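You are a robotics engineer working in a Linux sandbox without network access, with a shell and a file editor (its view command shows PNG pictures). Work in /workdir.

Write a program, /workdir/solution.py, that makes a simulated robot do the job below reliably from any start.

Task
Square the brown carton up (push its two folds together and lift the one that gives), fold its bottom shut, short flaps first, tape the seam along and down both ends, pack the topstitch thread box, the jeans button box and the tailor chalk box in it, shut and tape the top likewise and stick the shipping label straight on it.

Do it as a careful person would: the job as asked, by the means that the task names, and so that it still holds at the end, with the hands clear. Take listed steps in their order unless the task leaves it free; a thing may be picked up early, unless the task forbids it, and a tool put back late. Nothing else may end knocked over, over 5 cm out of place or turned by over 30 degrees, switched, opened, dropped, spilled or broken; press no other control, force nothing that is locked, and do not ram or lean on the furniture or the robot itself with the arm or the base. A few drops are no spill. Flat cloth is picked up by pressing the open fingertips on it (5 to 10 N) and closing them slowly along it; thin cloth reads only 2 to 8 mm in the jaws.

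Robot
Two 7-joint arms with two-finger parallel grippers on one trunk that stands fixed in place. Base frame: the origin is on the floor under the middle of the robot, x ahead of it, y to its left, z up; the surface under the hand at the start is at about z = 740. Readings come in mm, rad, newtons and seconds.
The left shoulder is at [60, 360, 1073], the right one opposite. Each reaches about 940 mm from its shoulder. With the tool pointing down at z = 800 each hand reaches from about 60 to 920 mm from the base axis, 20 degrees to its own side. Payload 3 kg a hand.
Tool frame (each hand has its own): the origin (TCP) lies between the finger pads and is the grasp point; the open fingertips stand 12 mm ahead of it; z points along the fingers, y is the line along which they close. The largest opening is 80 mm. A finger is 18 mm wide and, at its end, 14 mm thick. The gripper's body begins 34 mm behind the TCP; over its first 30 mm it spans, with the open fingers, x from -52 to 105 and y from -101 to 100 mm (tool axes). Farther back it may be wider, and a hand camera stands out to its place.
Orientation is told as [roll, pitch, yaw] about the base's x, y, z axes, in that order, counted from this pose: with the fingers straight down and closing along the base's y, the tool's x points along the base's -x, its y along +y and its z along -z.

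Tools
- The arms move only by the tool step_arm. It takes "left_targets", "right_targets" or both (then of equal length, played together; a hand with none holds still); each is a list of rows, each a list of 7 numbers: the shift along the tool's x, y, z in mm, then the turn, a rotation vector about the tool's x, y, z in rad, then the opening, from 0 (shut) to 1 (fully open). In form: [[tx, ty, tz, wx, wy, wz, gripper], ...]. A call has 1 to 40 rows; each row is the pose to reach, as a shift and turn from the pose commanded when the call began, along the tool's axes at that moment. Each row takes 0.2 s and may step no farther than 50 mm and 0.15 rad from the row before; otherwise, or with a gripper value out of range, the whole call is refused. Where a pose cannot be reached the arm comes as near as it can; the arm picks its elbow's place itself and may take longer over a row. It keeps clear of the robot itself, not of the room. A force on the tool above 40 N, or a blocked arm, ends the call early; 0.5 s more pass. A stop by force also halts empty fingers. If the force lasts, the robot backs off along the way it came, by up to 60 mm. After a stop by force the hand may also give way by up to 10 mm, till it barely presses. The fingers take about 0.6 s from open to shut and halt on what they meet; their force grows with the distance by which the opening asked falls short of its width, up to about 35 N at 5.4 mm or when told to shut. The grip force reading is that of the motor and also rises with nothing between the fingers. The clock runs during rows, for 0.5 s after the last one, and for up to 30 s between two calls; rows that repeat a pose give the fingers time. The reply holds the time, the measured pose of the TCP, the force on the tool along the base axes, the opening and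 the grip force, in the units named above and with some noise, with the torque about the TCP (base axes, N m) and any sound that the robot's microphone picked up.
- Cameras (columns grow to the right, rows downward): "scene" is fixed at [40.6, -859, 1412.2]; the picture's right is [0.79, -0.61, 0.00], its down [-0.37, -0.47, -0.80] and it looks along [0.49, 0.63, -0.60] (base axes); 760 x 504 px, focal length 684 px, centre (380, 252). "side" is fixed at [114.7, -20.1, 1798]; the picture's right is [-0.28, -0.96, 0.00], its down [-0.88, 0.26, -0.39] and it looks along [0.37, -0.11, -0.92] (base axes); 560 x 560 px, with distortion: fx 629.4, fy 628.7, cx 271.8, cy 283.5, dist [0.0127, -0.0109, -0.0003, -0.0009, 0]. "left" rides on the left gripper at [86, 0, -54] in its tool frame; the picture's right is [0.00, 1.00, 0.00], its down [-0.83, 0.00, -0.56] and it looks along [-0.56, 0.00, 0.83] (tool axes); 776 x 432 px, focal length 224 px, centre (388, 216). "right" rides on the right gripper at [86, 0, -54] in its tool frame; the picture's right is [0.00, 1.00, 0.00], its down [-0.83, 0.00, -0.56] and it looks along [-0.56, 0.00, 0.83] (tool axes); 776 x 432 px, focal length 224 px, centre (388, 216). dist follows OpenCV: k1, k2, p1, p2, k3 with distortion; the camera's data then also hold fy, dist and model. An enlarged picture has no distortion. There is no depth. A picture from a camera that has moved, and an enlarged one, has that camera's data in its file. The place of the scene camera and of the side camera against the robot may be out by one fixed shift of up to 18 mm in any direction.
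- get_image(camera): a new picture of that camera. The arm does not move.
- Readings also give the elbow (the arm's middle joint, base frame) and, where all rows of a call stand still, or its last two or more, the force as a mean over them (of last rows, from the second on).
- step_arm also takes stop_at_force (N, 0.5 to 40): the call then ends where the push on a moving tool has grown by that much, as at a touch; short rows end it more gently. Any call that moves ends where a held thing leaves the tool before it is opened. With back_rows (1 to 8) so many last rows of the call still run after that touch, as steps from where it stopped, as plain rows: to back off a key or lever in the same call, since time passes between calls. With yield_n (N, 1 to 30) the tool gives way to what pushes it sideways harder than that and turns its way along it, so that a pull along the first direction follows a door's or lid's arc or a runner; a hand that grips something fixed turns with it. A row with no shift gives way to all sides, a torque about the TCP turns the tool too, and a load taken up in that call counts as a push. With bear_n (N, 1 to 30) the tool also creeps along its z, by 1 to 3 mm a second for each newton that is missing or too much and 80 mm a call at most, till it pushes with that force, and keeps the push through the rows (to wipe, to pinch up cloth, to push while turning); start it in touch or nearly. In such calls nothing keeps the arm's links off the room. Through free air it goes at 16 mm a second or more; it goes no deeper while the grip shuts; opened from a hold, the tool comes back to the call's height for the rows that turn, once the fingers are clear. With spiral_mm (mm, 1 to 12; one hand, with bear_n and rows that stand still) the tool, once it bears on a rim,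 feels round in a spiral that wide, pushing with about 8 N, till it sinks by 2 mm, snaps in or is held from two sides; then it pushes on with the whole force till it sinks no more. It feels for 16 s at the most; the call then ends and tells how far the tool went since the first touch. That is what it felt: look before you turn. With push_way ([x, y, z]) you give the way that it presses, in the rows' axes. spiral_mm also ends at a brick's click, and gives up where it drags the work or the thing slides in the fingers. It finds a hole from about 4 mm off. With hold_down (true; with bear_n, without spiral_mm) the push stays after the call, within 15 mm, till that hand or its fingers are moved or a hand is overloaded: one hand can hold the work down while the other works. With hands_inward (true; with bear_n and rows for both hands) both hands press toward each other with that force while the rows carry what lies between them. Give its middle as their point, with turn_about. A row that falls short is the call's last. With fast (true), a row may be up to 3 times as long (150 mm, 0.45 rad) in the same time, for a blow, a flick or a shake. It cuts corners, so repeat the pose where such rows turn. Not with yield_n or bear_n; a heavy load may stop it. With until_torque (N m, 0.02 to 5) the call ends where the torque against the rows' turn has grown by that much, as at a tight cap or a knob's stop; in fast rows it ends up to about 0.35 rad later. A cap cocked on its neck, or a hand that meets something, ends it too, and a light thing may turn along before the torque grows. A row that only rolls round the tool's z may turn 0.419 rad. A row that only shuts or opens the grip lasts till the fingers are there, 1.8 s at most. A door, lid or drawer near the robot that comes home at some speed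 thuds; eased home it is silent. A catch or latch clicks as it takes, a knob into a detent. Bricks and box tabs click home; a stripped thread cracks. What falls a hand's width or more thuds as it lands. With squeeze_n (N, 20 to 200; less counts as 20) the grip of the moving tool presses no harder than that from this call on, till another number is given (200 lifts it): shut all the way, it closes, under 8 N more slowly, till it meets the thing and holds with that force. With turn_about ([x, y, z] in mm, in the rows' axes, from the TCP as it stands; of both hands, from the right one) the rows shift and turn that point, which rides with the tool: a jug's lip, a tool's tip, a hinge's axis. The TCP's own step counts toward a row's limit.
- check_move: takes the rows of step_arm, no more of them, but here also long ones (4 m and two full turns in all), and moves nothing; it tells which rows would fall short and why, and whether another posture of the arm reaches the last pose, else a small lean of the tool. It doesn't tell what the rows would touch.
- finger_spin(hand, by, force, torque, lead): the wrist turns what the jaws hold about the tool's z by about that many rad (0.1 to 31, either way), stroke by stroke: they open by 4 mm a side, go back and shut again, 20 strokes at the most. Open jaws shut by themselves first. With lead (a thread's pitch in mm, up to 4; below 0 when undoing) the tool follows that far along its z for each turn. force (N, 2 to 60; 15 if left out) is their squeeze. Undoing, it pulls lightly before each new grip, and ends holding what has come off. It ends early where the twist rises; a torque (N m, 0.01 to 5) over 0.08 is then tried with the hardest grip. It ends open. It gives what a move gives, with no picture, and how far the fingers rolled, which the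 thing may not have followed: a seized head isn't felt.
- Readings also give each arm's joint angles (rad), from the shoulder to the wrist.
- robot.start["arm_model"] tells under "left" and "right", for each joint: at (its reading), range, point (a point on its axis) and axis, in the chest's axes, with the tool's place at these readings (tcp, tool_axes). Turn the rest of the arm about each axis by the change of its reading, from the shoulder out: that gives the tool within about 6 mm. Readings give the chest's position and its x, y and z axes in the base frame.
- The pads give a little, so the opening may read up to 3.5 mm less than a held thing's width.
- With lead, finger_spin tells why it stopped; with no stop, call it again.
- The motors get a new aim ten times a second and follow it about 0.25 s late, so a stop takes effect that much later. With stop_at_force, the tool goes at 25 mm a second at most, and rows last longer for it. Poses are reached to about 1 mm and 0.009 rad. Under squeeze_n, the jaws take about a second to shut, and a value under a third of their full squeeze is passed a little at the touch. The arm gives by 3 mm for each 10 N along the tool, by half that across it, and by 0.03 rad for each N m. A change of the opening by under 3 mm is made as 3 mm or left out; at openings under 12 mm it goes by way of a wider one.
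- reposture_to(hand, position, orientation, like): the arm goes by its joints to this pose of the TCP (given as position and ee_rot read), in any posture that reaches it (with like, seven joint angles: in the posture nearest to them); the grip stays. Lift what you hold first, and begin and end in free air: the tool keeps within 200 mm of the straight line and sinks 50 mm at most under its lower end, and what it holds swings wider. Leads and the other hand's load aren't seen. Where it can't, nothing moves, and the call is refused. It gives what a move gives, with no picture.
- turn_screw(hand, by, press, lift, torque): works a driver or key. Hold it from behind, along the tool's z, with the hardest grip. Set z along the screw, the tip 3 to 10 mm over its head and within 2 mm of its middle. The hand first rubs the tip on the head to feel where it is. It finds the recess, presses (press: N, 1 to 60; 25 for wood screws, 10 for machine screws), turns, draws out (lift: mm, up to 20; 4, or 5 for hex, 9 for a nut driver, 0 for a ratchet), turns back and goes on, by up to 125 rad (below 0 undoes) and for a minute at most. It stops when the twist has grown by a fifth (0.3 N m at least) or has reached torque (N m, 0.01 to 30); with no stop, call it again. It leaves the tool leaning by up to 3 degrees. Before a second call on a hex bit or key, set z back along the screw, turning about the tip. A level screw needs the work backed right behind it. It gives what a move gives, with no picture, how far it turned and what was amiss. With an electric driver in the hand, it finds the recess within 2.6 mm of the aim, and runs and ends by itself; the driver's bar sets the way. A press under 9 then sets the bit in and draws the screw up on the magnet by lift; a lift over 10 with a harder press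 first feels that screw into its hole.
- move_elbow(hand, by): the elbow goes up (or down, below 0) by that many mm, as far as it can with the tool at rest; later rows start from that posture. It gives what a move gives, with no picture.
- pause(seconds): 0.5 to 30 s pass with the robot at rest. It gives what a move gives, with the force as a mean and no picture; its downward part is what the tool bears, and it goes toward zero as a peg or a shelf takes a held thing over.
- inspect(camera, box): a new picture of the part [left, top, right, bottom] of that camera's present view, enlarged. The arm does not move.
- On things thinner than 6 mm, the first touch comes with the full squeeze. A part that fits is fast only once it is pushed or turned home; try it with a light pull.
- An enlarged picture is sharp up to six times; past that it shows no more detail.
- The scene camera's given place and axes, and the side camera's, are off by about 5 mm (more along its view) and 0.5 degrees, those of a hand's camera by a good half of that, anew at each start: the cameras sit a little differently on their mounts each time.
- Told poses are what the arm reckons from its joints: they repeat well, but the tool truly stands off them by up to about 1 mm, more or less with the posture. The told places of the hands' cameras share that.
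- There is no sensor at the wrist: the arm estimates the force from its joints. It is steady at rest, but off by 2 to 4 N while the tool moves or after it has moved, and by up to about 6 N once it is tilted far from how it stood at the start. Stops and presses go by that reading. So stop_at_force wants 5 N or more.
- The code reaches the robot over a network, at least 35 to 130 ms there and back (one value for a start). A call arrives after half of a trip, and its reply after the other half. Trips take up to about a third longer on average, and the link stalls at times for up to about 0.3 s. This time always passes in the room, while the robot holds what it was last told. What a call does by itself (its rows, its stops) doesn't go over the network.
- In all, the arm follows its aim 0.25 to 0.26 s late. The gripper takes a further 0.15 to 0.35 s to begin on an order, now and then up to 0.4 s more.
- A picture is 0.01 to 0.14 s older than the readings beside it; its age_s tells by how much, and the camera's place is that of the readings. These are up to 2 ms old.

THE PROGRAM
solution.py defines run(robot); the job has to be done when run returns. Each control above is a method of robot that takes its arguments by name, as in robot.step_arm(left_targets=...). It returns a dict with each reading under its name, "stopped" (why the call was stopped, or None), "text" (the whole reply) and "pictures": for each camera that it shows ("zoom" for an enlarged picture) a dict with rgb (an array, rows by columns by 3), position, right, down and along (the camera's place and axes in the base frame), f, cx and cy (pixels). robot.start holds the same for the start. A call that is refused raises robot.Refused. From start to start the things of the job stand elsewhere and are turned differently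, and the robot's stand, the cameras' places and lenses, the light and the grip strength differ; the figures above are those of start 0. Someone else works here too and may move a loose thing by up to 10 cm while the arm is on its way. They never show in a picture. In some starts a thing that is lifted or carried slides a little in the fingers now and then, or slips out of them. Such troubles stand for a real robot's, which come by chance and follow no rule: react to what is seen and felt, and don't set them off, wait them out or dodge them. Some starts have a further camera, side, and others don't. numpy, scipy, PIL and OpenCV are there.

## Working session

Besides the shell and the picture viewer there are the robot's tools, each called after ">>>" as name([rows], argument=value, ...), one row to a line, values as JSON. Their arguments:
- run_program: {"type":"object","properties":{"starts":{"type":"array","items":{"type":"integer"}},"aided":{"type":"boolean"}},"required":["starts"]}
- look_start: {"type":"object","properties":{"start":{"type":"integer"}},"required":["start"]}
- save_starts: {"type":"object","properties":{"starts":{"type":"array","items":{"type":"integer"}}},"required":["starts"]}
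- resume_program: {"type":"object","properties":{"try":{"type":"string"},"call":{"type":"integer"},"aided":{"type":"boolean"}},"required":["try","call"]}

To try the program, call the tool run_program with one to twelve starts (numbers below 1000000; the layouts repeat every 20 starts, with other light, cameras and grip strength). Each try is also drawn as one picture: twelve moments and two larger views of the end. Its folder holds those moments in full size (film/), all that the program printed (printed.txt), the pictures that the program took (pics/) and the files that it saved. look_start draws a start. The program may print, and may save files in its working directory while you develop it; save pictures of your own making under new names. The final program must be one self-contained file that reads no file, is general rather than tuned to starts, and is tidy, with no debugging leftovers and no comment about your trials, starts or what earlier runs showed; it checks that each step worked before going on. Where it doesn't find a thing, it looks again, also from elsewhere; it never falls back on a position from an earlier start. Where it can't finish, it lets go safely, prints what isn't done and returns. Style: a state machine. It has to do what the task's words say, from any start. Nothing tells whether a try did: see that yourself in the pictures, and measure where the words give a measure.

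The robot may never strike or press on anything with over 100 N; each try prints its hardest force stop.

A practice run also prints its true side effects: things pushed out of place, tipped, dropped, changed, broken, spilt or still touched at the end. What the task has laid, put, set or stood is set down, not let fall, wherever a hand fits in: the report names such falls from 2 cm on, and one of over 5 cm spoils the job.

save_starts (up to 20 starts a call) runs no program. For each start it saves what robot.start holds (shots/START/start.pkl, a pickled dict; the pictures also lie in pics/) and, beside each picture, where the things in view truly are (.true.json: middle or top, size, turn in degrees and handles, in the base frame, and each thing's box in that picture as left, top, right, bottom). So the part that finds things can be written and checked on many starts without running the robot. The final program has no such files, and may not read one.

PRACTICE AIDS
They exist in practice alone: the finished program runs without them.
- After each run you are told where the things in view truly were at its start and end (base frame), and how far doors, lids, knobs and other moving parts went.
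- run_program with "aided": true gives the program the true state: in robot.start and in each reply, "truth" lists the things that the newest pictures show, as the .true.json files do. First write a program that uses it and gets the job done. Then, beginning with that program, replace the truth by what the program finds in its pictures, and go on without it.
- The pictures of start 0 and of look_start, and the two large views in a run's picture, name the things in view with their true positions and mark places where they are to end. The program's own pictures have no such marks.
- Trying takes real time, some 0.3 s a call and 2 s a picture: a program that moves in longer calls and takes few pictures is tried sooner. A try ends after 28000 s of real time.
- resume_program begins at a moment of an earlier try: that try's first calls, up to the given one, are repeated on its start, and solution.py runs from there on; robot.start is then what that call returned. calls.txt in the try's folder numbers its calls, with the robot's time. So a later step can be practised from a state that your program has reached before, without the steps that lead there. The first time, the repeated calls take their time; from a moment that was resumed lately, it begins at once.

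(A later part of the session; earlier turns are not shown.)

```bash
cd /workdir; cat src/e_job.py
```

```text
# ---------------------------------------------------------------- the job

Load = namedtuple("Load", "name place width")       # a thing in a hand, where it came from, and the grip's width
FINDERS = {"gun": find_gun, "label": find_label, "flat": find_flat,
           **{name: lambda view, xs, ys, name=name: find_good(view, name, xs, ys) for name in GOODS}}
# Where the cameras look from: the hand, the point on the table from its near right corner, and the azimuth.
STATIONS = (("left", (250, 920), 0), ("right", (250, 330), 0), ("left", (260, 830), -110), ("right", (230, 600), 100),
            ("left", (330, 700), -30), ("right", (330, 450), 45))


def corners(xs, ys, hs=(0, 80)):
    return grid(xs, ys, np.add(hs, TABLE_Z))


class Job:
    """A state machine. Each state looks, does one step and names the next state; most come back to check their work."""

    def __init__(self, robot):
        self.arms = Arms(robot)
        self.cameras = Cameras(self.arms)
        self.table = self.gun_home = self.gun_park = self.squaring_place = self.work_place = None
        self.things = {}                # the last known places of what lies on the table
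        self.held = {}                  # for a hand: its load
        self.stance, self.tape_laid, self.packed = BOTTOM_UP, False, []
        self.carton_place = self.last_look = self.views = None

    def run(self):
        state, visits = "survey", {}
        while state != "done":
            key = (state, self.stance, len(self.packed))
            visits[key] = visits.get(key, 0) + 1
            if visits[key] > 7:
                print(f"Not done: the step '{state}' kept failing, and the steps after it are left out.")
                state = "return_gun" if self.gun_home and state != "return_gun" else "done"
                continue
            try:
                state = getattr(self, state)()
            except Setback as reason:
                print(f"{state}: {reason}")
                self.let_go()
        self.let_go()

    def let_go(self):
        """Puts down what the hands hold and takes them clear."""
        for step in (self.put_carton_down, self.back_off, self.put_down, lambda: self.arms.rise(*HANDS)):
            try:
                step()
            except Setback as reason:
                print(f"letting go: {reason}")

    def put_carton_down(self):
        self.arms.sync(*HANDS)
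        self.arms.pause()
        self.held = {hand: load for hand, load in self.held.items() if self.arms.width(hand) > load.width / 2}
        for hand in [hand for hand, load in self.held.items() if load.name == "carton"]:
            del self.held[hand]
            self.arms.by(hand, Z * (TABLE_Z + 150 - self.arms.aim[hand].p[2]), speed=25, stop_at_force=6)

    def back_off(self):
        for hand in HANDS:
            p, R, opening = self.arms.aim[hand]
            if p[2] < HIGH - 30 and hand not in self.held:
                self.arms.grip(hand, max(opening, min(80, self.arms.width(hand) + 14)))
                self.arms.go(hand, Pose(p - 50 * R[:, 2] + 15 * Z), speed=60)

    def put_down(self):
        for hand, load in list(self.held.items()):
            self.arms.rise(hand)
            if load.name == "gun":
                self.put_gun(load.place)
            elif load.name in GOODS:
                self.set_good(load.name, load.place, 0)

    def take(self, hand, name, place, low, high, squeeze=200):
        """Shuts the fingers on a thing that is between `low` and `high` wide."""
        width = self.arms.grip(hand, 0, squeeze_n=squeeze)
        if not low < width < high:
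            raise Setback(f"the fingers missed the {name}")
        self.held[hand] = Load(name, place, width)

    def release(self, hand, opening):
        self.arms.grip(hand, opening)
        del self.held[hand]

    # ------------------------------------------------------------ looking

    def blocks(self, *left_out):
        return [block for name, place in self.things.items() if name not in left_out for block in blocks_of(name, place)]

    def view_from(self, hand, point, azimuth):
        """Goes to a station. Gives its view and the part of the table that this covers."""
        target = self.table.moved(*point)
        self.arms.travel(hand, look_pose(target.world((0, 0, 0)), azimuth, 72, 460))
        xs, ys = around(target, 330)
        xs = (self.table.x - 60, xs[1])
        ys = (max(ys[0], self.table.y - 30), min(ys[1], self.table.y + TABLE_WIDTH + 30))
        return self.cameras.view(hand, corners(xs, ys, [0])), xs, ys

    def stand_aside(self, hand):
        self.arms.travel(hand, look_pose(vec(480, 420 * SIDE[hand] - 130, TABLE_Z), 0, 72, 460))

    def search(self, name):
        """Looks for a thing all over the table."""
        for hand in HANDS:
            self.stand_aside(hand)
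        for hand, point, azimuth in STATIONS:
            found = FINDERS[name](*self.view_from(hand, point, azimuth))
            self.stand_aside(hand)
            if found:
                self.things[name] = found.place
                return found.place
        raise Setback(f"the {name} is nowhere to be seen")

    def close_look(self, name, hand, hover):
        """Brings a hand over a thing, to the pose that `hover` gives for its place, till it is seen to be there."""
        for _ in range(4):
            place = self.things[name]
            self.arms.travel(hand, hover(place))
            xs, ys = around(place, 200)
            found = FINDERS[name](self.cameras.view(hand), xs, ys)
            self.things[name] = found.place.facing(place.yaw, 180 if name in GOODS else 360) if found else self.search(name)
            if found and self.things[name].near(place, 15, 8):
                return self.things[name]
        raise Setback(f"the {name} does not stay where it was seen")

    def both_views(self, middle, radius, height):
        """Pairs of views of a thing on the table from its near left and its near right, each from other places."""
        for azimuth, elevation, margin in ((60, 55, 0), (35, 65, 90), (75, 70, 90)):
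            points = corners(*around(middle, radius + margin), (0, height))
            for hand in HANDS:
                target = middle.world((0, 0, height / 2))
                self.arms.travel(hand, look_pose(target, -azimuth * SIDE[hand], elevation, 500 - height / 4))
            self.views = [self.cameras.view(hand, points) for hand in HANDS]
            yield self.views

    def remembered(self, look):
        """The result of a look, which is taken anew only if an arm has moved since."""
        if self.last_look is None or self.last_look[:2] != (look, self.arms.moves):
            result = look()
            self.last_look = (look, self.arms.moves, result)
        return self.last_look[2]

    def see_lying(self):
        for _ in range(2):
            for views in self.both_views(self.things["flat"].moved(50), 230, 130):
                if lying := find_lying(views, self.things["flat"]):
                    self.things["flat"] = lying.place
                    return lying
            self.search("flat")
        raise Setback("the lying carton cannot be made out")

    def see_carton(self):
        for views in self.both_views(self.carton_place, 170, self.stance.top + FLAP):
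            carton = self.tape_laid and find_sealed(views, self.carton_place, self.stance)
            if carton := carton or find_carton(views, self.carton_place, self.stance):
                self.carton_place = carton.place
                return carton
        raise Setback("the standing carton cannot be made out")

    def tape_is_whole(self, place):
        """Whether the tape covers the seam and runs down both ends. The cameras have just looked at the carton."""
        seam = max(tape_share(view, place, seam_points(self.stance)) for view in self.views)
        near = tape_share(self.views[1], place, tail_points(self.stance, -1))
        self.stand_aside("left")
        tail = place.world(tail_points(self.stance, 1))
        self.arms.travel("right", look_pose(tail.mean(0), place.yaw + 130, 55, 380 - self.stance.top / 2))
        view = self.cameras.view("right", tail.mean(0) + grid(*[(-70, 70)] * 3))
        far = tape_share(view, place, tail_points(self.stance, 1))
        self.note("tape", seam * 100, near * 100, far * 100)
        return seam > 0.92 and min(near, far) > 0.75

    # ------------------------------------------------------------ states: getting ready

    def survey(self):
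        self.stand_aside("left")
        for x, y in ((400, -330), (470, -420), (360, -250)):
            if self.table is None:
                self.arms.travel("right", look_pose(vec(x, y, TABLE_Z), 0, 76, 480))
                self.table = find_table(self.cameras.view("right"))
        if self.table is None:
            raise Setback("the edges of the table are not to be seen")
        sightings = []
        for count, (hand, point, azimuth) in enumerate(STATIONS):
            if count >= 4 and {name for _, name, _ in sightings} == set(FINDERS):
                break
            if count >= 2:
                self.stand_aside(HANDS[hand == "left"])
            view, xs, ys = self.view_from(hand, point, azimuth)
            sightings += [(hand, name, found) for name, find in FINDERS.items() if (found := find(view, xs, ys))]
            if "leaflet" not in self.things and hand == "right":
                leaflet = find_leaflet(self.cameras.view(hand), (self.table.x + 280, self.table.x + 640),
                                       (self.table.y + 50, self.table.y + TABLE_WIDTH - 50))
                self.things.update({"leaflet": leaflet} if leaflet else {})
        best = {name: found.place for _, name, found in sorted(sightings, key=lambda s: s[2].score * s[2].matches[0].share)}
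        if set(best) != set(FINDERS):
            raise Setback(f"not found: {', '.join(set(FINDERS) - set(best))}")
        sightings = [(hand, name, found) for hand, name, found in sightings if found.place.distance(best[name]) < 20]
        pads = {hand: find_pads(picture, pose.p, pose.R) for hand, (picture, pose) in self.cameras.first.items()}
        self.cameras.mounts, places = calibrate(sightings, pads)
        self.things.update(places)
        return "park_gun"

    def park_gun(self):
        """The gun lies too near the carton for the right hand to work; it waits at the end of the table."""
        places = [Place(self.table.x + x, max(self.table.y + y, -790), 5) for x, y in grid(span(180, 330, 15), (105, 125))]
        outline_of_gun = np.vstack([footprint(-155, 155, -65, 65), hand_points(GUN_GRIP)])
        self.gun_park, _ = roomiest(places, outline_of_gun, self.blocks("gun"),
                                    lambda place: 0.05 * place.distance(Place(500, -800, 0)))
        self.take_gun()
        self.put_gun(self.gun_park)
        return "place_flat"

    def see_gun(self):
        hover = shifted(GUN_GRIP, 140 * Z)._replace(opening=80)
        return self.close_look("gun", "right", lambda place: placed(only("right", hover), place)[0]["right"])

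    def take_gun(self):
        place = self.remembered(self.see_gun)
        self.arms.move(placed(only("right", shifted(GUN_GRIP, 50 * Z)), place))
        if self.arms.move(placed(only("right", GUN_GRIP), place), stop_at_force=10):
            raise Setback("the fingers came down on something")
        self.take("right", "gun", place, 18, 26)
        self.gun_home = self.gun_home or place
        self.arms.by("right", 45 * Z, speed=100)

    def put_gun(self, place):
        grip = GUN_GRIP._replace(opening=None)
        height = self.arms.aim["right"].p[2] - TABLE_Z - grip.p[2]
        self.arms.move(placed(only("right", shifted(grip, height * Z), shifted(grip, 15 * Z)), place), speed=150, spin=23)
        self.arms.move(placed(only("right", shifted(grip, -5 * Z)), place), speed=25, stop_at_force=6)
        self.release("right", GUN_GRIP.opening)
        self.things["gun"] = place
        self.arms.rise("right")

    # ------------------------------------------------------------ states: setting the carton up

    def fit_for_squaring(self, place):
        on_table = place.world(grid((-110, 260), [-50], [0]))[:, 0].min() > self.table.x + 25
        pinch = placed(only("left", tube_pinch(90, 35)), place)[0]["left"]
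        return on_table and wrist_room(pinch) > 230 and 400 < place.x < 630 and place.y < -95 and abs(place.yaw + 90) < 21

    def place_flat(self):
        flat, room = self.remembered(self.see_lying).place, squaring_room()
        self.squaring_place = flat
        if self.fit_for_squaring(flat) and clearance(flat.world(room), self.blocks()) > 9:
            return "square_up"
        places = list(filter(self.fit_for_squaring,
                             map(Place._make, grid(span(420, 610, 10), span(-300, -110, 10), span(-105, -75, 5)))))

        def cost(place):
            return 0.05 * place.distance(Place(485, -190, 0)) + 0.15 * abs(place.yaw + 90) + 0.01 * place.distance(flat)

        goal, gap = roomiest(places, room, self.blocks(), cost)
        if gap < 14:
            goal, _ = roomiest(places, room, self.blocks(*GOODS), cost)
            self.clear_goods(goal.world(room))
        if flat.near(goal, 6, 2):
            return "square_up"
        self.drag_flat(flat, goal.facing(flat.yaw, 360))
        return "place_flat"

    def drag_flat(self, start, goal):
        """Presses on the flat carton with both hands and slides it, by way of a place where it has room to turn."""
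        start, goal = start.moved(75), goal.moved(75)
        points = np.vstack([FLAT_FOOTPRINT, swept([flat_press(180)])]) - 75 * X

        def merit(via):
            route = [a.toward(b, part) for a, b in ((start, via), (via, goal)) for part in (0.25, 0.5, 0.75, 1)]
            gap = min(clearance(place.world(points), self.blocks()) for place in route)
            return min(gap, 15) - 0.05 * (via.distance(start) + via.distance(goal)) - 0.01 * via.distance(middle)

        middle = start.toward(goal, 0.5)
        vias = [Place(middle.x + x, middle.y + y, middle.yaw) for x, y in grid(span(-100, 100, 20), span(-100, 100, 20))]
        route = [start, max((via for via in vias if via.x > self.table.x + 60), key=merit), goal]
        for places in ([route] if abs(goal.yaw - start.yaw) < 55 else [route[:2], route[1:]]):
            press = flat_press(90 - (places[0].yaw + places[-1].yaw) / 2)

            def at(place, up):
                return placed([{hand: shifted(pose, up * Z) for hand, pose in press.items()}], place.moved(-75))

            self.arms.move(at(places[0], 150) + at(places[0], 9))
            self.arms.move(at(places[0], 9) * 9, bear_n=8)
            depth = np.mean([self.arms.aim[hand].p[2] for hand in HANDS]) - TABLE_Z - 24
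            self.note("pressed", depth, self.arms.force("left"), self.arms.force("right"))
            ways = [way for a, b in zip(places, places[1:]) for part in (0.25, 0.5, 0.75, 1)
                    for way in at(a.toward(b, part), depth)]
< truncated lines 289-422 >
...lf.arms.move(placed(ways + [short_flap_way(self.stance, 75, 120, 40)], carton.place), speed=70)
        return "short_flaps"

    def long_flaps(self):
        if min(self.remembered(self.see_carton).long) > 35:
            return "tape"
        carton = self.seen_at(self.work_place, 15, 5)
        if carton:
            start = min(carton.long) - 3
            ways = [long_flap_way(self.stance, start, 110, 40), long_flap_way(self.stance, start, 0, 12 - 0.4 * min(0, start))]
            self.arms.move(placed(ways, carton.place))
            self.arms.move(placed([long_flap_way(self.stance, angle) for angle in span(start, 97, 11)], carton.place), speed=35)
            self.note("long", self.arms.force("left"), self.arms.force("right"), self.flaps())
            self.arms.pause(CREASE_TIME)
            ways = [long_flap_way(self.stance, angle) for angle in span(97, 20, 20)]
            self.arms.move(placed(ways + [long_flap_way(self.stance, 20, 80, 40)], carton.place), speed=75)
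        return "long_flaps"

    def tape(self):
        carton = self.remembered(self.see_carton)
        if min(carton.long) <= 35:
            return "long_flaps"
        if self.tape_laid and min(carton.long) > 84 and self.tape_is_whole(carton.place):
            return "turn_over" if self.stance == BOTTOM_UP else "label"
        self.take_gun()
        self.arms.by("right", 170 * Z, speed=125)
        self.run_tape(carton.place)
        self.put_gun(self.gun_park if self.stance == BOTTOM_UP else self.gun_home)
        return "tape"

    def run_tape(self, place):
        arms, stance = self.arms, self.stance

        def gun(*stops, shift=0):
            return placed(only("right", *(shifted(gun_way(stance, *stop)["right"], shift) for stop in stops)), place)

        def stick(stops, inward, speed):
            """Rolls on an end wall, each time a little harder, till tape is heard to come off the roll."""
            for depth in (0, 1.5, 3):
                arms.heard = ""
                arms.move(gun(*stops, shift=depth * inward), speed=speed)
                arms.pause()
                if "rip" in arms.heard:
                    break

        def left(*poses):
            return placed(only("left", *poses), place)

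        def roller():
            p, R, _ = arms.pose("right")
            return place.local(p + R @ ROLLER)

        arms.move(gun(TAPE_APPROACH[0]), speed=125, spin=23)
        arms.move(left(flap_press(stance, 110), flap_press(stance, 50)))
        arms.move(left(flap_press(stance, 6)), speed=30)
        arms.move(left(flap_press(stance, -5)), speed=15)
        arms.move(gun(*TAPE_APPROACH[1:]), speed=100)
        arms.pause()
        weight, self.tape_laid = arms.force("right"), True
        stick(TAPE_FAR_END[:1], -X, 10)
        self.note("wall", roller(), arms.force("right") - weight, arms.force("left"))
        arms.move(gun(*TAPE_FAR_END[1:]), speed=20)
        ease = np.clip((arms.force("right")[2] - weight[2] - 9) / 5, -2.5, 2.5) * Z
        self.note("top", roller(), arms.force("right") - weight, ease[2], arms.width("right"))
        arms.by("left", 40 * Z, speed=50)
        arms.move(left(shifted(flap_press(stance, 55), 170 * Y), edge_hold(stance, 70, 110)))
        arms.move(gun(*TAPE_TOP[:-1], shift=ease), speed=30, spin=11)
        self.note("near", roller(), arms.force("right") - weight)
        arms.move(left(edge_hold(stance, 60, 30), edge_hold(stance, 8)), speed=80)
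        arms.move(left(edge_hold(stance, -11)), speed=15)
        arms.move(gun(TAPE_TOP[-1], shift=ease) + gun(*TAPE_NEAR_CORNER), speed=20, spin=14)
        stick(TAPE_NEAR_END, X, 20)
        self.note("down", roller(), arms.force("right") - weight, arms.force("left"), arms.width("right"))
        arms.move(gun(*TAPE_CUT), speed=20, spin=9)
        arms.move([{**left(edge_hold(stance, 30))[0], **gun((-165, 40, 30))[0]}], speed=75)
        arms.move([{**left(edge_hold(stance, 110, 120))[0], **gun((-60, 80, 10, -150))[0]}], speed=150)

    # ------------------------------------------------------------ states: turning over and packing

    def turn_over(self):
        place = self.remembered(self.see_carton).place
        first = placed([clamp_way(QUARTERS[0].start + 130 * Z, 0, 0, 140)], place)[0]
        for hand in HANDS:
            self.arms.travel(hand, first[hand], CLAMP_POSTURES[hand])
        for quarter in QUARTERS:
            def before(half):
                return placed([clamp_way(quarter.start, quarter.yaws[0], quarter.roll, half)], place)

            def after(half):
                return placed([clamp_way(quarter.end - Z, quarter.yaws[1], quarter.roll + 90, half)], place)

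            self.arms.move(before(97), speed=110)
            self.arms.move(before(CLAMP), speed=25)
            self.note("clamp", self.arms.force("left"), self.arms.force("right"))
            self.arms.move(placed(quarter_turn(quarter), place), speed=70, spin=20)
            self.note("rolled", self.arms.force("left"), self.arms.force("right"))
            self.arms.move(after(CLAMP) + after(97), speed=28)
        last = QUARTERS[-1]
        self.arms.move(placed([clamp_way(last.end + 190 * Z, last.yaws[1], 180, 180)], place))
        self.carton_place = place.moved(*last.end[:2], last.yaws[1]).moved(-50)
        self.stance, self.tape_laid = UPRIGHT, False
        self.choose_work_place()
        return "flare"

    def flare(self):
        """The long flaps are bent outward to make room for the hand that packs."""
        carton = self.remembered(self.see_carton)
        if max(carton.long) < -28:
            return "pack"
        start = max(carton.long) + 12
        self.arms.move(placed([long_flap_way(UPRIGHT, start, up, inner=True) for up in (130, 50)], carton.place))
        self.arms.move(placed([long_flap_way(UPRIGHT, start, inner=True)], carton.place), speed=75)
        self.arms.move(placed([long_flap_way(UPRIGHT, a, inner=True) for a in span(start, -75, 11)], carton.place), speed=32)
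        self.note("flare", self.arms.force("left"), self.arms.force("right"), self.flaps())
        self.arms.pause(CREASE_TIME)
        ways = [long_flap_way(UPRIGHT, a, inner=True) for a in span(-75, -20, 14)]
        self.arms.move(placed(ways + [long_flap_way(UPRIGHT, -20, 80, inner=True)], carton.place), speed=70)
        return "flare"

    def pack(self):
        """The boxes go one on another in the middle, where the short flaps pass them."""
        waiting = [name for name in GOODS if name not in self.packed]
        if not waiting:
            return "short_flaps"
        carton = self.seen_at(self.work_place._replace(yaw=ACROSS), 40, 14)
        if not carton:
            return "pack"
        name = waiting[0]
        self.stand_aside("right")
        place, offset = self.grip_good(name)
        floor = 4 + sum(GOODS[other].size[2] for other in self.packed)
        self.set_good(name, carton.place.moved(turn=-90), floor, offset)
        found = find_good(self.cameras.view("left"), name, *around(carton.place, 130), floor)
        self.note("packed", name, found and carton.place.local(found.place.world((0, 0, 0))), found and wrap(found.place.yaw - carton.place.yaw, 180))
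        if not found:
            raise Setback(f"the {name} is not to be seen in the carton")
        self.packed.append(name)
        del self.things[name]
        return "pack"

    def best_grip(self, name, place):
        """The yaw and offset of the grip on a box that has the most room, and that room."""
        blocks = self.blocks(name) + ([Block(self.carton_place, 240, 260, 180)] if self.carton_place else [])
        way = heading("left", place.world((0, 0, 0)))
        options = []
        for turn, offset in product((0, 180), (0, -8, 8, -16, 16)):
            there = place.moved(turn=turn).facing(way - 43, 360)
            if abs(there.yaw - way + 43) < 145:
                gap = clearance(there.world(hand_points(good_grip(name, offset))), blocks)
                options.append((min(gap, 12) - 0.2 * abs(offset) - 0.01 * abs(there.yaw + 110), there, offset, gap))
        return max(options)[1:]

    def grip_good(self, name):
        def hover(place):
            there = self.best_grip(name, place)[0]
            return placed(only("left", shifted(good_grip(name), 150 * Z)._replace(opening=80)), there)[0]["left"]

        place, offset, gap = self.best_grip(name, self.close_look(name, "left", hover))
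        if gap < 4:
            self.slide_good(name, np.empty((0, 3)))
            raise Setback(f"the {name} had to be slid free first")
        grip = good_grip(name, offset)
        self.arms.move(placed(only("left", shifted(grip, 100 * Z), shifted(grip, 25 * Z)), place))
        if self.arms.move(placed(only("left", grip), place), stop_at_force=8):
            raise Setback("the fingers came down on something")
        self.take("left", name, place, GOODS[name].size[1] - 5, GOODS[name].size[1] + 3, squeeze=20)
        self.arms.by("left", 200 * Z, speed=125)
        return place, offset

    def set_good(self, name, place, floor, offset=0):
        grip = shifted(good_grip(name, offset), floor * Z)._replace(opening=None)
        over = placed(only("left", shifted(grip, (205 - floor) * Z)), place)[0]["left"]
        start = self.held["left"].place
        halfway = Pose((self.arms.aim["left"].p + over.p) / 2, down((start.yaw + place.yaw) / 2) @ rot(Y, 15))
        self.arms.go("left", halfway, over, speed=150, spin=28)
        self.arms.move(placed(only("left", shifted(grip, 15 * Z)), place), speed=75)
        self.arms.move(placed(only("left", shifted(grip, -6 * Z)), place), speed=15, stop_at_force=6)
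        self.note("set", place.local(self.arms.pose("left").p) - grip.p, self.arms.width("left"))
        self.release("left", GOODS[name].size[1] + 16)
        self.arms.by("left", (215 - floor) * Z, speed=125)
        self.arms.grip("left", 80)

    def clear_goods(self, room):
        for name in GOODS:
            if name in self.things and clearance(room, blocks_of(name, self.things[name])) < 12:
                self.slide_good(name, room)

    def slide_good(self, name, room):
        """Presses on the top of a box and slides it out of the room, to where it can be gripped."""
        length, width, height = GOODS[name].size
        place, blocks = self.things[name], self.blocks(name)
        body = footprint(-length / 2, length / 2, -width / 2, width / 2)
        presses = [Pose(vec(0, 0, height + 12), down(turn), 24) for turn in (0, 90, 180, 270)]
        way = heading("left", place.world((0, 0, 0)))
        options = []
        for x, y in grid(span(-120, 120, 20), span(-120, 120, 20)):
            goal = Place(place.x + x, place.y + y, place.yaw)
            if self.table.x + 70 < goal.x < 640 and goal.y < self.table.y + TABLE_WIDTH - 70:
                route = [place.toward(goal, part) for part in (0.3, 0.6, 1)]
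                gaps = (min(clearance(there.world(body), blocks) for there in route) + 5, self.best_grip(name, goal)[2],
                        clearance(room, blocks_of(name, goal)) - 8 if len(room) else 100)
                options.append((min(*gaps, 12) - 0.02 * np.hypot(x, y), goal))
        goal = max(options)[1]
        press = max((pose for turn, pose in zip((0, 90, 180, 270), presses) if abs(wrap(place.yaw + turn - way + 43)) < 145),
                    key=lambda pose: min(clearance(there.world(hand_points(pose)), blocks) for there in (place, goal)))
        self.arms.travel("left", placed(only("left", shifted(press, 150 * Z)), place)[0]["left"])
        self.arms.move(placed(only("left", shifted(press, 5 * Z)), place))
        self.arms.move(placed(only("left", press), place) * 6, speed=25, bear_n=7)
        self.arms.by("left", vec(goal.x - place.x, goal.y - place.y, 0), speed=40, bear_n=7)
        self.arms.by("left", 100 * Z)
        self.things[name] = goal

    # ------------------------------------------------------------ states: the label

    def label(self):
        carton = self.remembered(self.see_carton)
        self.stand_aside("right")
        place = self.close_look("label", "left", lambda place: look_pose(place.world((0, 0, FEEDER_HEIGHT)), place.yaw, 72, 220))
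        R = label_hold(42)
        under = Pose(vec(12 - LABEL_SIZE[0] / 2, 0, FEEDER_HEIGHT) - 12 * R[:, 2], R, 26)
        self.arms.travel("left", placed(only("left", shifted(under, vec(-50, 0, 120))), place)[0]["left"], LABEL_POSTURE)
        self.arms.move(placed(only("left", shifted(under, -40 * X)), place), speed=100)
        self.arms.move(placed(only("left", under), place), speed=40)
        ways = only("left", shifted(under, 8 * Z), shifted(under, vec(2, 0, 11))._replace(opening=14),
                    shifted(under, vec(5, 0, 16))._replace(opening=0))
        self.arms.move(placed(ways, place), speed=15, squeeze_n=200)
        self.arms.grip("left", 0)
        self.arms.by("left", place.axes @ vec(6, 0, 44), speed=20)
        self.arms.by("left", 110 * Z, speed=50)
        self.arms.move(placed(only("left", LABEL_LAYING[0]), carton.place), speed=100, spin=17)
        self.arms.move(placed(only("left", *LABEL_LAYING[1:]), carton.place), speed=25)
        self.arms.grip("left", 16)
        self.arms.move(placed(only("left", *LABEL_RETREAT), carton.place), speed=18)
        self.arms.by("left", carton.place.axes @ vec(20, 50, 80))
        return "press_label"

    def see_label(self):
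        """The carton's place and that of the label on it."""
        place = self.see_carton().place
        found = best_of(find_stuck_label(view, place) for view in self.views)
        if not found:
            raise Setback("the label is not to be seen on the carton")
        self.note("label", place.local(found.place.world((0, 0, 0))), found.place.yaw - place.yaw, found.score * 100)
        return place, found.place

    def press_label(self):
        _, label = self.see_label()
        self.stand_aside("right")
        spots = [Pose(vec(x, 0, UPRIGHT.top + 12), down(0), 36) for x in (0, 40, -40)]
        self.arms.move(placed(only("left", shifted(spots[0], 80 * Z)), label))
        for spot in spots:
            self.arms.move(placed(only("left", shifted(spot, 8 * Z)), label), speed=100)
            self.arms.move(placed(only("left", shifted(spot, -8 * Z)), label), speed=15, stop_at_force=8)
            self.note("press", label.local(self.arms.pose("left").p)[2] - spot.p[2], self.arms.force("left"))
            self.arms.by("left", 12 * Z)
        carton, label = self.see_label()
        if abs(label.yaw - carton.yaw) > 5:
            print("Not done: the label is stuck on askew.")
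        return "return_gun"

    def return_gun(self):
        self.stand_aside("left")
        if self.remembered(self.see_gun).near(self.gun_home, 15, 8):
            return "done"
        self.take_gun()
        self.put_gun(self.gun_home)
        return "return_gun"

    def note(self, *words):
        pass


def run(robot):
    Job(robot).run()
```

```bash
cd /workdir; sed -n 286,425p src/e_job.py
```

```text
            self.note("pressed", depth, self.arms.force("left"), self.arms.force("right"))
            ways = [way for a, b in zip(places, places[1:]) for part in (0.25, 0.5, 0.75, 1)
                    for way in at(a.toward(b, part), depth)]
            self.arms.move(ways, speed=50, spin=14, bear_n=8)
            self.arms.move(at(places[-1], 150))
            self.things["flat"] = places[-1].moved(-75)

    def square_up(self):
        place, angle, _ = self.remembered(self.see_lying)
        if angle > 85:
            return "stand_up"
        if angle < 10 and not place.near(self.squaring_place, 8, 3):
            return "place_flat"
        stop, pusher, out = fold_stop(angle), fold_pusher(angle), vec(cos(angle), 0, sin(angle))
        ways = [{"left": shifted(stop, vec(-5 - back * (9 + angle), 0, up)), "right": shifted(pusher, 11 * out + up * Z)}
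                for back, up in ((1, 150), (0.3, 25), (0, 0))]
        self.arms.move(placed(ways[:2], place))
        self.arms.sync(*HANDS)
        if self.arms.move(placed(ways[2:], place), stop_at_force=10):
            raise Setback("the fingers came down on something")
        self.arms.move(placed(only("left", stop), place), speed=25)
        if angle > 10:
            self.arms.move(placed(only("right", pusher), place), speed=15)
        elif not self.arms.move(placed(only("right", shifted(pusher, -16 * X)), place), speed=10, stop_at_force=6):
            raise Setback("the folds were not felt")
        touch = place.local(self.arms.aim["right"].p)
        rising = [a for a in (2.8, 5.5, 7, 12, 18, 25, 35) if a > angle]
        self.arms.move(placed(lift_fold(touch, angle, rising), place), speed=18)
        self.note("35", self.arms.force("left"), self.arms.force("right"))
        if self.arms.force("right") @ place.axes[:, 0] > 24:
            self.arms.move(placed(lift_fold(touch, angle, rising[::-1] + [angle]), place), speed=25)
            raise Setback("the fold did not give")
        rising = [a for a in span(42, 84, 7) if a > angle] or [84]
        self.arms.move(placed(lift_fold(touch, angle, rising), place), speed=22, spin=14)
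        self.note("84", self.arms.force("left"), self.arms.force("right"))
        self.arms.by("left", place.axes @ vec(-25, 0, 30), speed=25)
        self.arms.by("left", place.axes @ vec(-130, 0, 230))
        # The creases spring back by half, so the walls are pressed as far past square as they will go.
        corner = place.local(self.arms.aim["right"].p)
        self.arms.move(placed(bend_over(corner, 87, span(90, 125, 5)), place), speed=28)
        self.arms.move(placed(bend_over(corner, 87, span(130, 148, 6)), place), speed=18, stop_at_force=22)
        self.arms.pause(CREASE_TIME)
        self.note("bent", self.arms.force("right"), TR["right wall"]["now"])
        self.arms.move(placed(bend_over(place.local(self.arms.aim["right"].p), 135, span(130, 95, 7)), place), speed=35)
        self.arms.by("right", 30 * Z, speed=30)
        return "square_up"

    def choose_work_place(self):
        """Where the standing carton has room for being turned, taped and, bottom up, turned over."""
        yaws = [ALONG] if self.stance == BOTTOM_UP else span(ALONG, 45, 4.5)
        places = [place for place in map(Place._make, grid(span(400, 610, 10), span(-340, -180, 10), yaws))
                  if place.x > self.table.x + 95 and suits_arms(place, self.stance)]
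        if self.stance == UPRIGHT:
            gun_and_hand = self.gun_home.world(np.vstack([footprint(-155, 155, -65, 65), hand_points(GUN_GRIP)]))
            places = [place for place in places
                      if clearance(gun_and_hand, [Block(place, LENGTH + 5, WIDTH + 5, UPRIGHT.top)]) > 20] or places
        self.work_place, _ = roomiest(places, taping_room(self.stance), self.blocks(),
                                      lambda place: 0.08 * place.distance(Place(490, -272, 0)) + 0.3 * (place.yaw - ALONG))

    def stand_up(self):
        """Takes the open carton by a bottom flap and stands it on its top flaps."""
        self.choose_work_place()
        place, angle, _ = self.remembered(self.see_lying)
        if angle <= 85:
            return "square_up"
        pinches = [placed(only("left", tube_pinch(angle, slant)), place)[0]["left"] for slant in (15, 25, 35)]
        pinch = next((pose for pose in pinches if wrist_room(pose) > 240), pinches[-1])
        self.stand_aside("right")
        self.arms.go("left", shifted(pinch, 140 * Z - 50 * pinch.R[:, 2]), shifted(pinch, -45 * pinch.R[:, 2]))
        self.arms.go("left", pinch, speed=50)
        self.take("left", "carton", place, 1, 7)
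        goal = self.work_place._replace(yaw=ACROSS)
        middle = vec(WIDTH / 2 * cos(angle), 0, 1 + WIDTH / 2 * sin(angle))
        arm, R = place.local(pinch.p) - middle, place.axes.T @ pinch.R
        poses = []
        for part, pitch, h in ((0, 0, 103), (0.1, 15, 135), (0.3, 30, 165), (0.6, 60, 178), (0.8, 90, 170), (1, 90, 170),
                               (1, 90, 136)):
            there = place.moved(middle[0]).toward(goal, part)
            poses.append(Pose(there.world(h * Z + rot(X, -pitch) @ arm), there.axes @ rot(X, -pitch) @ R))
        self.arms.go("left", *poses, speed=80, spin=23)
        self.arms.by("left", -22 * Z, speed=25, stop_at_force=6)
        self.release("left", 40)
        self.carton_place = goal
        del self.things["flat"]
        return "short_flaps"

    # ------------------------------------------------------------ states: shutting and taping an end

    def bring(self, carton, goal):
        """Takes the standing carton by a flap and brings it to the goal."""
        start, end = carton.place, goal.facing(carton.place.yaw)
        halfway = start.toward(end, 0.5)
        if max(carton.short) < 25:
            way, distance, hinge, angles, yaw = X, LENGTH / 2, SHORT_HINGE, carton.short, 90
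        else:
            way, distance, hinge, angles, yaw = Y, WIDTH / 2, LONG_HINGE, carton.long, 0
        far = int((halfway.axes @ way)[0] > 0)
        out, angle = way * (2 * far - 1), angles[far]
        pinch = Pose(out * distance + Z * (self.stance.middle + hinge + 61), down(wrap(yaw, 180, 55 - halfway.yaw)), 0)
        wide = shifted(pinch, 14 * min(0, sin(angle)) * Z - 36 * sin(angle) * out)._replace(opening=min(80, 40 + abs(angle)))
        self.stand_aside("left")
        self.arms.travel("right", placed(only("right", shifted(wide, 110 * Z)), start)[0]["right"])
        self.arms.move(placed(only("right", wide), start), speed=80)
        self.arms.move(placed(only("right", Pose((wide.p + 2 * pinch.p) / 3, None, 24), pinch), start), speed=25)
        self.take("right", "carton", start, 1, 7)
        lift = 14 * Z * (self.stance == BOTTOM_UP)
        self.arms.by("right", lift, speed=40)
        self.arms.move([way for part in np.linspace(0, 1, 7)[1:]
                        for way in placed(only("right", shifted(pinch, lift)), start.toward(end, part))], speed=75, spin=18)
        if lift.any():
            self.arms.by("right", -lift - 2 * Z, speed=25, stop_at_force=6)
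        self.release("right", 44)
        self.carton_place = goal

    def seen_at(self, goal, distance, angle):
        """The carton if it stands at the goal; otherwise it is brought there."""
        carton = self.remembered(self.see_carton)
        if carton.place.near(goal, distance, angle):
            return carton
        self.bring(carton, goal)
        return None

    def short_flaps(self):
        """Both are bent far past flat, so that they spring back to flat and no farther."""
        if min(self.remembered(self.see_carton).short) > 86:
            return "long_flaps"
        carton = self.seen_at(self.work_place._replace(yaw=ACROSS), 40, 14)
        if carton:
            start = min(carton.short)
            ways = [short_flap_way(self.stance, start, 100, 30), short_flap_way(self.stance, start, 0, 12)]
            self.arms.move(placed(ways, carton.place))
            ways = [short_flap_way(self.stance, angle) for angle in span(start, 167, 11)]
            self.arms.move(placed(ways, carton.place), speed=40)
            self.note("short", self.arms.force("left"), self.arms.force("right"), self.flaps())
            self.arms.pause(CREASE_TIME)
            ways = [short_flap_way(self.stance, angle) for angle in span(167, 75, 13)]
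            self.arms.move(placed(ways + [short_flap_way(self.stance, 75, 120, 40)], carton.place), speed=70)
        return "short_flaps"

    def long_flaps(self):
```

```bash
cd /workdir; cat src/a_geom.py src/c_arms.py
```

```text
"""Sets up, packs, tapes and labels a carton with two arms.

Lengths are in mm and angles in degrees. Heights called h are counted from the table top.
"""
from collections import namedtuple
from itertools import product

import cv2
import numpy as np
from scipy.optimize import least_squares
from scipy.spatial.transform import Rotation

X, Y, Z = np.eye(3)
HANDS = ("left", "right")
SIDE = {"left": 1, "right": -1}

TABLE_Z, TABLE_DEPTH, TABLE_WIDTH = 740.0, 700.0, 1200.0
LENGTH, WIDTH, FLAP = 223.0, 154.0, 76.0    # the carton, between the middles of its walls
LONG_HINGE, SHORT_HINGE = 51.0, 47.0        # from half the height of the walls
LABEL_SIZE, FEEDER_HEIGHT, TAPE_WIDTH = (114.0, 76.0), 75.0, 48.0

Stance = namedtuple("Stance", "middle top")     # heights of the middle of the walls and of the shut upper end
BOTTOM_UP, UPRIGHT = Stance(126.0, 179.0), Stance(51.0, 104.0)

Good = namedtuple("Good", "size colour")    # colour: log(red / green), log(green / blue)
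GOODS = {"topstitch thread box": Good((100.0, 50.0, 34.0), (0.85, 0.65)),
         "tailor chalk box": Good((80.0, 52.0, 24.0), (0.12, 1.1)),
         "jeans button box": Good((75.0, 48.0, 30.0), (-0.4, -0.6))}


class Setback(Exception):
    """A step did not work."""


# ---------------------------------------------------------------- geometry

def vec(*values):
    return np.array(values, float)


def norm(v):
    return np.linalg.norm(v, axis=-1)


def unit(v):
    v = np.asarray(v, float)
    return v / norm(v)[..., None]


def sin(angle):
    return np.sin(np.radians(angle))


def cos(angle):
    return np.cos(np.radians(angle))


def wrap(angle, period=360, about=0):
    """The angle, changed by whole periods so as to lie nearest to `about`."""
    return about + (angle - about + period / 2) % period - period / 2


def rot(axis, angle):
    return Rotation.from_rotvec(unit(axis) * np.radians(angle)).as_matrix()


def rotvec(R):
    return Rotation.from_matrix(R).as_rotvec()


def down(yaw):
    """Tool axes with the fingers straight down; the camera looks toward `yaw`."""
    return rot(Z, yaw) @ np.diag([-1.0, 1.0, -1.0])


def frame(fingers, closing):
    """Tool axes from the way the fingers point and the line along which they close."""
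    z = unit(fingers)
    y = unit(closing - z * (closing @ z))
    return np.column_stack([np.cross(y, z), y, z])


def grid(*axes):
    return np.stack(np.meshgrid(*axes, indexing="ij"), -1).reshape(-1, len(axes))


def span(low, high, step):
    return np.linspace(low, high, int(np.ceil(abs(high - low) / step)) + 1)


def around(place, radius):
    return (place.x - radius, place.x + radius), (place.y - radius, place.y + radius)


class Place(namedtuple("Place", "x y yaw")):
    """A frame on the table top: x along the thing, y to the left of that, z up."""

    @property
    def axes(self):
        c, s = cos(self.yaw), sin(self.yaw)
        return np.array([[c, -s, 0], [s, c, 0], [0, 0, 1]])

    def world(self, points):
        return np.asarray(points, float) @ self.axes.T + (self.x, self.y, TABLE_Z)

    def local(self, points):
        return (np.asarray(points, float) - (self.x, self.y, TABLE_Z)) @ self.axes

    def moved(self, along=0, across=0, turn=0):
        return Place(*self.world((along, across, 0))[:2], self.yaw + turn)

    def facing(self, yaw, period=180):
        """The same place of a symmetric thing, told with the yaw nearest to this one."""
        return Place(self.x, self.y, wrap(self.yaw, period, yaw))

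    def toward(self, other, part):
        return Place(*(np.add(self, part * np.subtract(other, self))))

    def distance(self, other):
        return np.hypot(self.x - other.x, self.y - other.y)

    def near(self, other, distance, angle):
        return self.distance(other) < distance and abs(wrap(self.yaw - other.yaw)) < angle


# ---------------------------------------------------------------- arms and cameras

Pose = namedtuple("Pose", "p R opening", defaults=(None, None, None))   # what is None stays as it is
HIGH = TABLE_Z + 340                                                    # a tool up here passes over everything


def placed(ways, place):
    """Waypoints, each {hand: pose}, taken from the frame of a place into the base frame."""
    return [{hand: Pose(None if p is None else place.world(p), None if R is None else place.axes @ R, opening)
             for hand, (p, R, opening) in way.items()} for way in ways]


def only(hand, *poses):
    return [{hand: pose} for pose in poses]


def shifted(pose, shift):
    return pose._replace(p=pose.p + shift)


def heading(hand, p):
    """The direction from a hand's shoulder to a point."""
    return np.degrees(np.arctan2(p[1] - 360 * SIDE[hand], p[0] - 60))


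def upright_posture(hand, pose):
    """Joint angles, in rad, with the elbow up and the wrist unwound, for a tool that points about down."""
    way = heading(hand, pose.p)
    roll = wrap(np.degrees(np.arctan2(-pose.R[0, 1], pose.R[1, 1])) - way, 360, -43 * SIDE[hand])
    return [np.radians(-SIDE[hand] * way), 0.1, 0, 2.1, 0, 1.0, np.radians(SIDE[hand] * roll)]


def look_pose(target, azimuth, elevation, distance):
    """The tool's pose from which its camera has the target in the middle of the part that the fingers leave free."""
    R = rot(Z, azimuth) @ rot(Y, elevation - 70) @ down(0)
    way = rot(Z, azimuth) @ vec(cos(elevation), 0, -sin(elevation))
    return Pose(target - distance * way - R @ vec(86, 0, -54), R, 80)


class Arms:
    """Moves the tools through waypoints in the base frame and keeps track of the commanded poses."""

    def __init__(self, robot):
        self.robot, self.reply, self.heard, self.moves = robot, robot.start, "", 0
        self.aim = {hand: Pose(*self.pose(hand)[:2], self.width(hand)) for hand in HANDS}

    def call(self, control, **arguments):
        try:
            reply = getattr(self.robot, control)(**arguments)
        except self.robot.Refused as refusal:
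            raise Setback(f"{control} was refused: {refusal}") from None
        if "left_position" in reply:
            self.reply = reply
        self.moves += control in ("step_arm", "reposture_to")
        self.heard += " ".join(line for line in reply["text"].splitlines() if "heard" in line)
        return reply

    def pose(self, hand):
        R = Rotation.from_euler("xyz", self.reply[hand + "_ee_rot"]).as_matrix() @ down(0)
        return Pose(np.array(self.reply[hand + "_position"]), R)

    def width(self, hand):
        return self.reply[hand + "_grip_width"]

    def force(self, hand):
        return np.array(self.reply[hand + "_ft_force"])

    def sync(self, *hands):
        for hand in hands:
            self.aim[hand] = Pose(*self.pose(hand)[:2], self.aim[hand].opening)

    def pause(self, seconds=0.6):
        self.call("pause", seconds=seconds)

    def steps(self, ways, speed, spin):
        """The waypoints, split into steps of one row each."""
        now = {hand: self.aim[hand] for hand in HANDS if any(hand in way for way in ways)}
        for way in ways:
            goal = {hand: Pose(*(old if new is None else new for old, new in zip(now[hand], way.get(hand, Pose()))))
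                    for hand in now}
            shifts = {hand: goal[hand].p - now[hand].p for hand in now}
            turns = {hand: rotvec(now[hand].R.T @ goal[hand].R) for hand in now}
            seconds = max(max(norm(shifts[hand]) / speed, np.degrees(norm(turns[hand])) / spin) for hand in now)
            count = max(1, int(np.ceil(seconds / 0.2 - 1e-6)))
            for part in np.arange(1, count + 1) / count:
                yield {hand: Pose(now[hand].p + part * shifts[hand],
                                  now[hand].R @ Rotation.from_rotvec(part * turns[hand]).as_matrix(),
                                  goal[hand].opening) for hand in now}
            now = goal

    def row(self, hand, pose):
        p, R, _ = self.aim[hand]
        return [float(v) for v in (*(R.T @ (pose.p - p)), *rotvec(R.T @ pose.R), np.clip(pose.opening / 80, 0, 1))]

    def move(self, ways, speed=200, spin=35, **options):
        """Runs through the waypoints at mm and degrees a second. Tells whether a touch that was asked for ended it."""
        steps = list(self.steps(ways, speed, spin))
        while steps:
            rows = {hand: [self.row(hand, step[hand]) for step in steps[:40]] for hand in steps[0]}
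            wide = [i for each in rows.values() for i, row in enumerate(each) if norm(row[3:6]) > 2.6]
            count = min(wide + [len(steps), 40])
            reply = self.call("step_arm", **{hand + "_targets": rows[hand][:count] for hand in rows}, **options)
            self.aim.update(steps[count - 1])
            steps = steps[count:]
            if reply["stopped"] and "as much as was asked" in reply["text"]:
                self.sync(*rows)
                return True
            if reply["stopped"] or "out of reach" in reply["text"]:
                self.sync(*HANDS)
                if "left the tool" in reply["text"]:
                    raise Setback("what the hand held slipped out")
                raise Setback("the arm was stopped" if reply["stopped"] else "a pose was out of reach")
            if "bear_n" in options:
                self.sync(*rows)
        return False

    def go(self, hand, *poses, **options):
        return self.move(only(hand, *poses), **options)

    def by(self, hand, shift, **options):
        return self.go(hand, shifted(self.aim[hand], shift), **options)

    def grip(self, hand, opening, **options):
        """Sets the fingers and gives the width at which they end."""
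        self.go(hand, Pose(opening=opening), Pose(), **options)
        self.pause()
        return self.width(hand)

    def rise(self, *hands):
        low = {hand: Pose(vec(*self.aim[hand].p[:2], HIGH)) for hand in hands if self.aim[hand].p[2] < HIGH - 10}
        if low:
            self.move([low])

    def travel(self, hand, pose, posture=None):
        """Goes up, and then by the joints to a pose in free air, with the arm in a known posture."""
        self.rise(hand)
        if pose.opening is not None and pose.opening != self.aim[hand].opening:
            self.go(hand, Pose(opening=pose.opening))
        reply = self.call("reposture_to", hand=hand, position=pose.p.tolist(),
                          orientation=Rotation.from_matrix(pose.R @ down(0)).as_euler("xyz").tolist(),
                          like=[float(q) for q in posture or upright_posture(hand, pose)])
        self.sync(hand)
        if reply["stopped"] or norm(self.aim[hand].p - pose.p) > 15:
            self.sync(*HANDS)
            raise Setback("the arm did not get there")


class Cameras:
    """The two hand cameras."""

    def __init__(self, arms):
        self.arms = arms
        self.mounts = {hand: np.zeros(6) for hand in HANDS}
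        self.first = {hand: (arms.robot.start["pictures"][hand], arms.pose(hand)) for hand in HANDS}

    def view(self, hand, points=None):
        """A new picture; enlarged, if points are given, to the part that holds them."""
        if points is None:
            picture = self.arms.call("get_image", camera=hand)["pictures"][hand]
        else:
            picture = self.arms.call("inspect", camera=hand, box=self.box(hand, points))["pictures"]["zoom"]
        return View(picture, self.mounts[hand], self.arms.width(hand))

    def box(self, hand, points):
        (picture, then), now = self.first[hand], self.arms.pose(hand)
        pixels = View(picture, self.mounts[hand]).project((points - now.p) @ now.R @ then.R.T + then.p)
        size = np.array(picture["rgb"].shape[1::-1])
        low = np.clip(pixels.min(0), 0, size - 60)
        return [int(v) for v in (*low, *np.clip(pixels.max(0), low + 60, size))]
```

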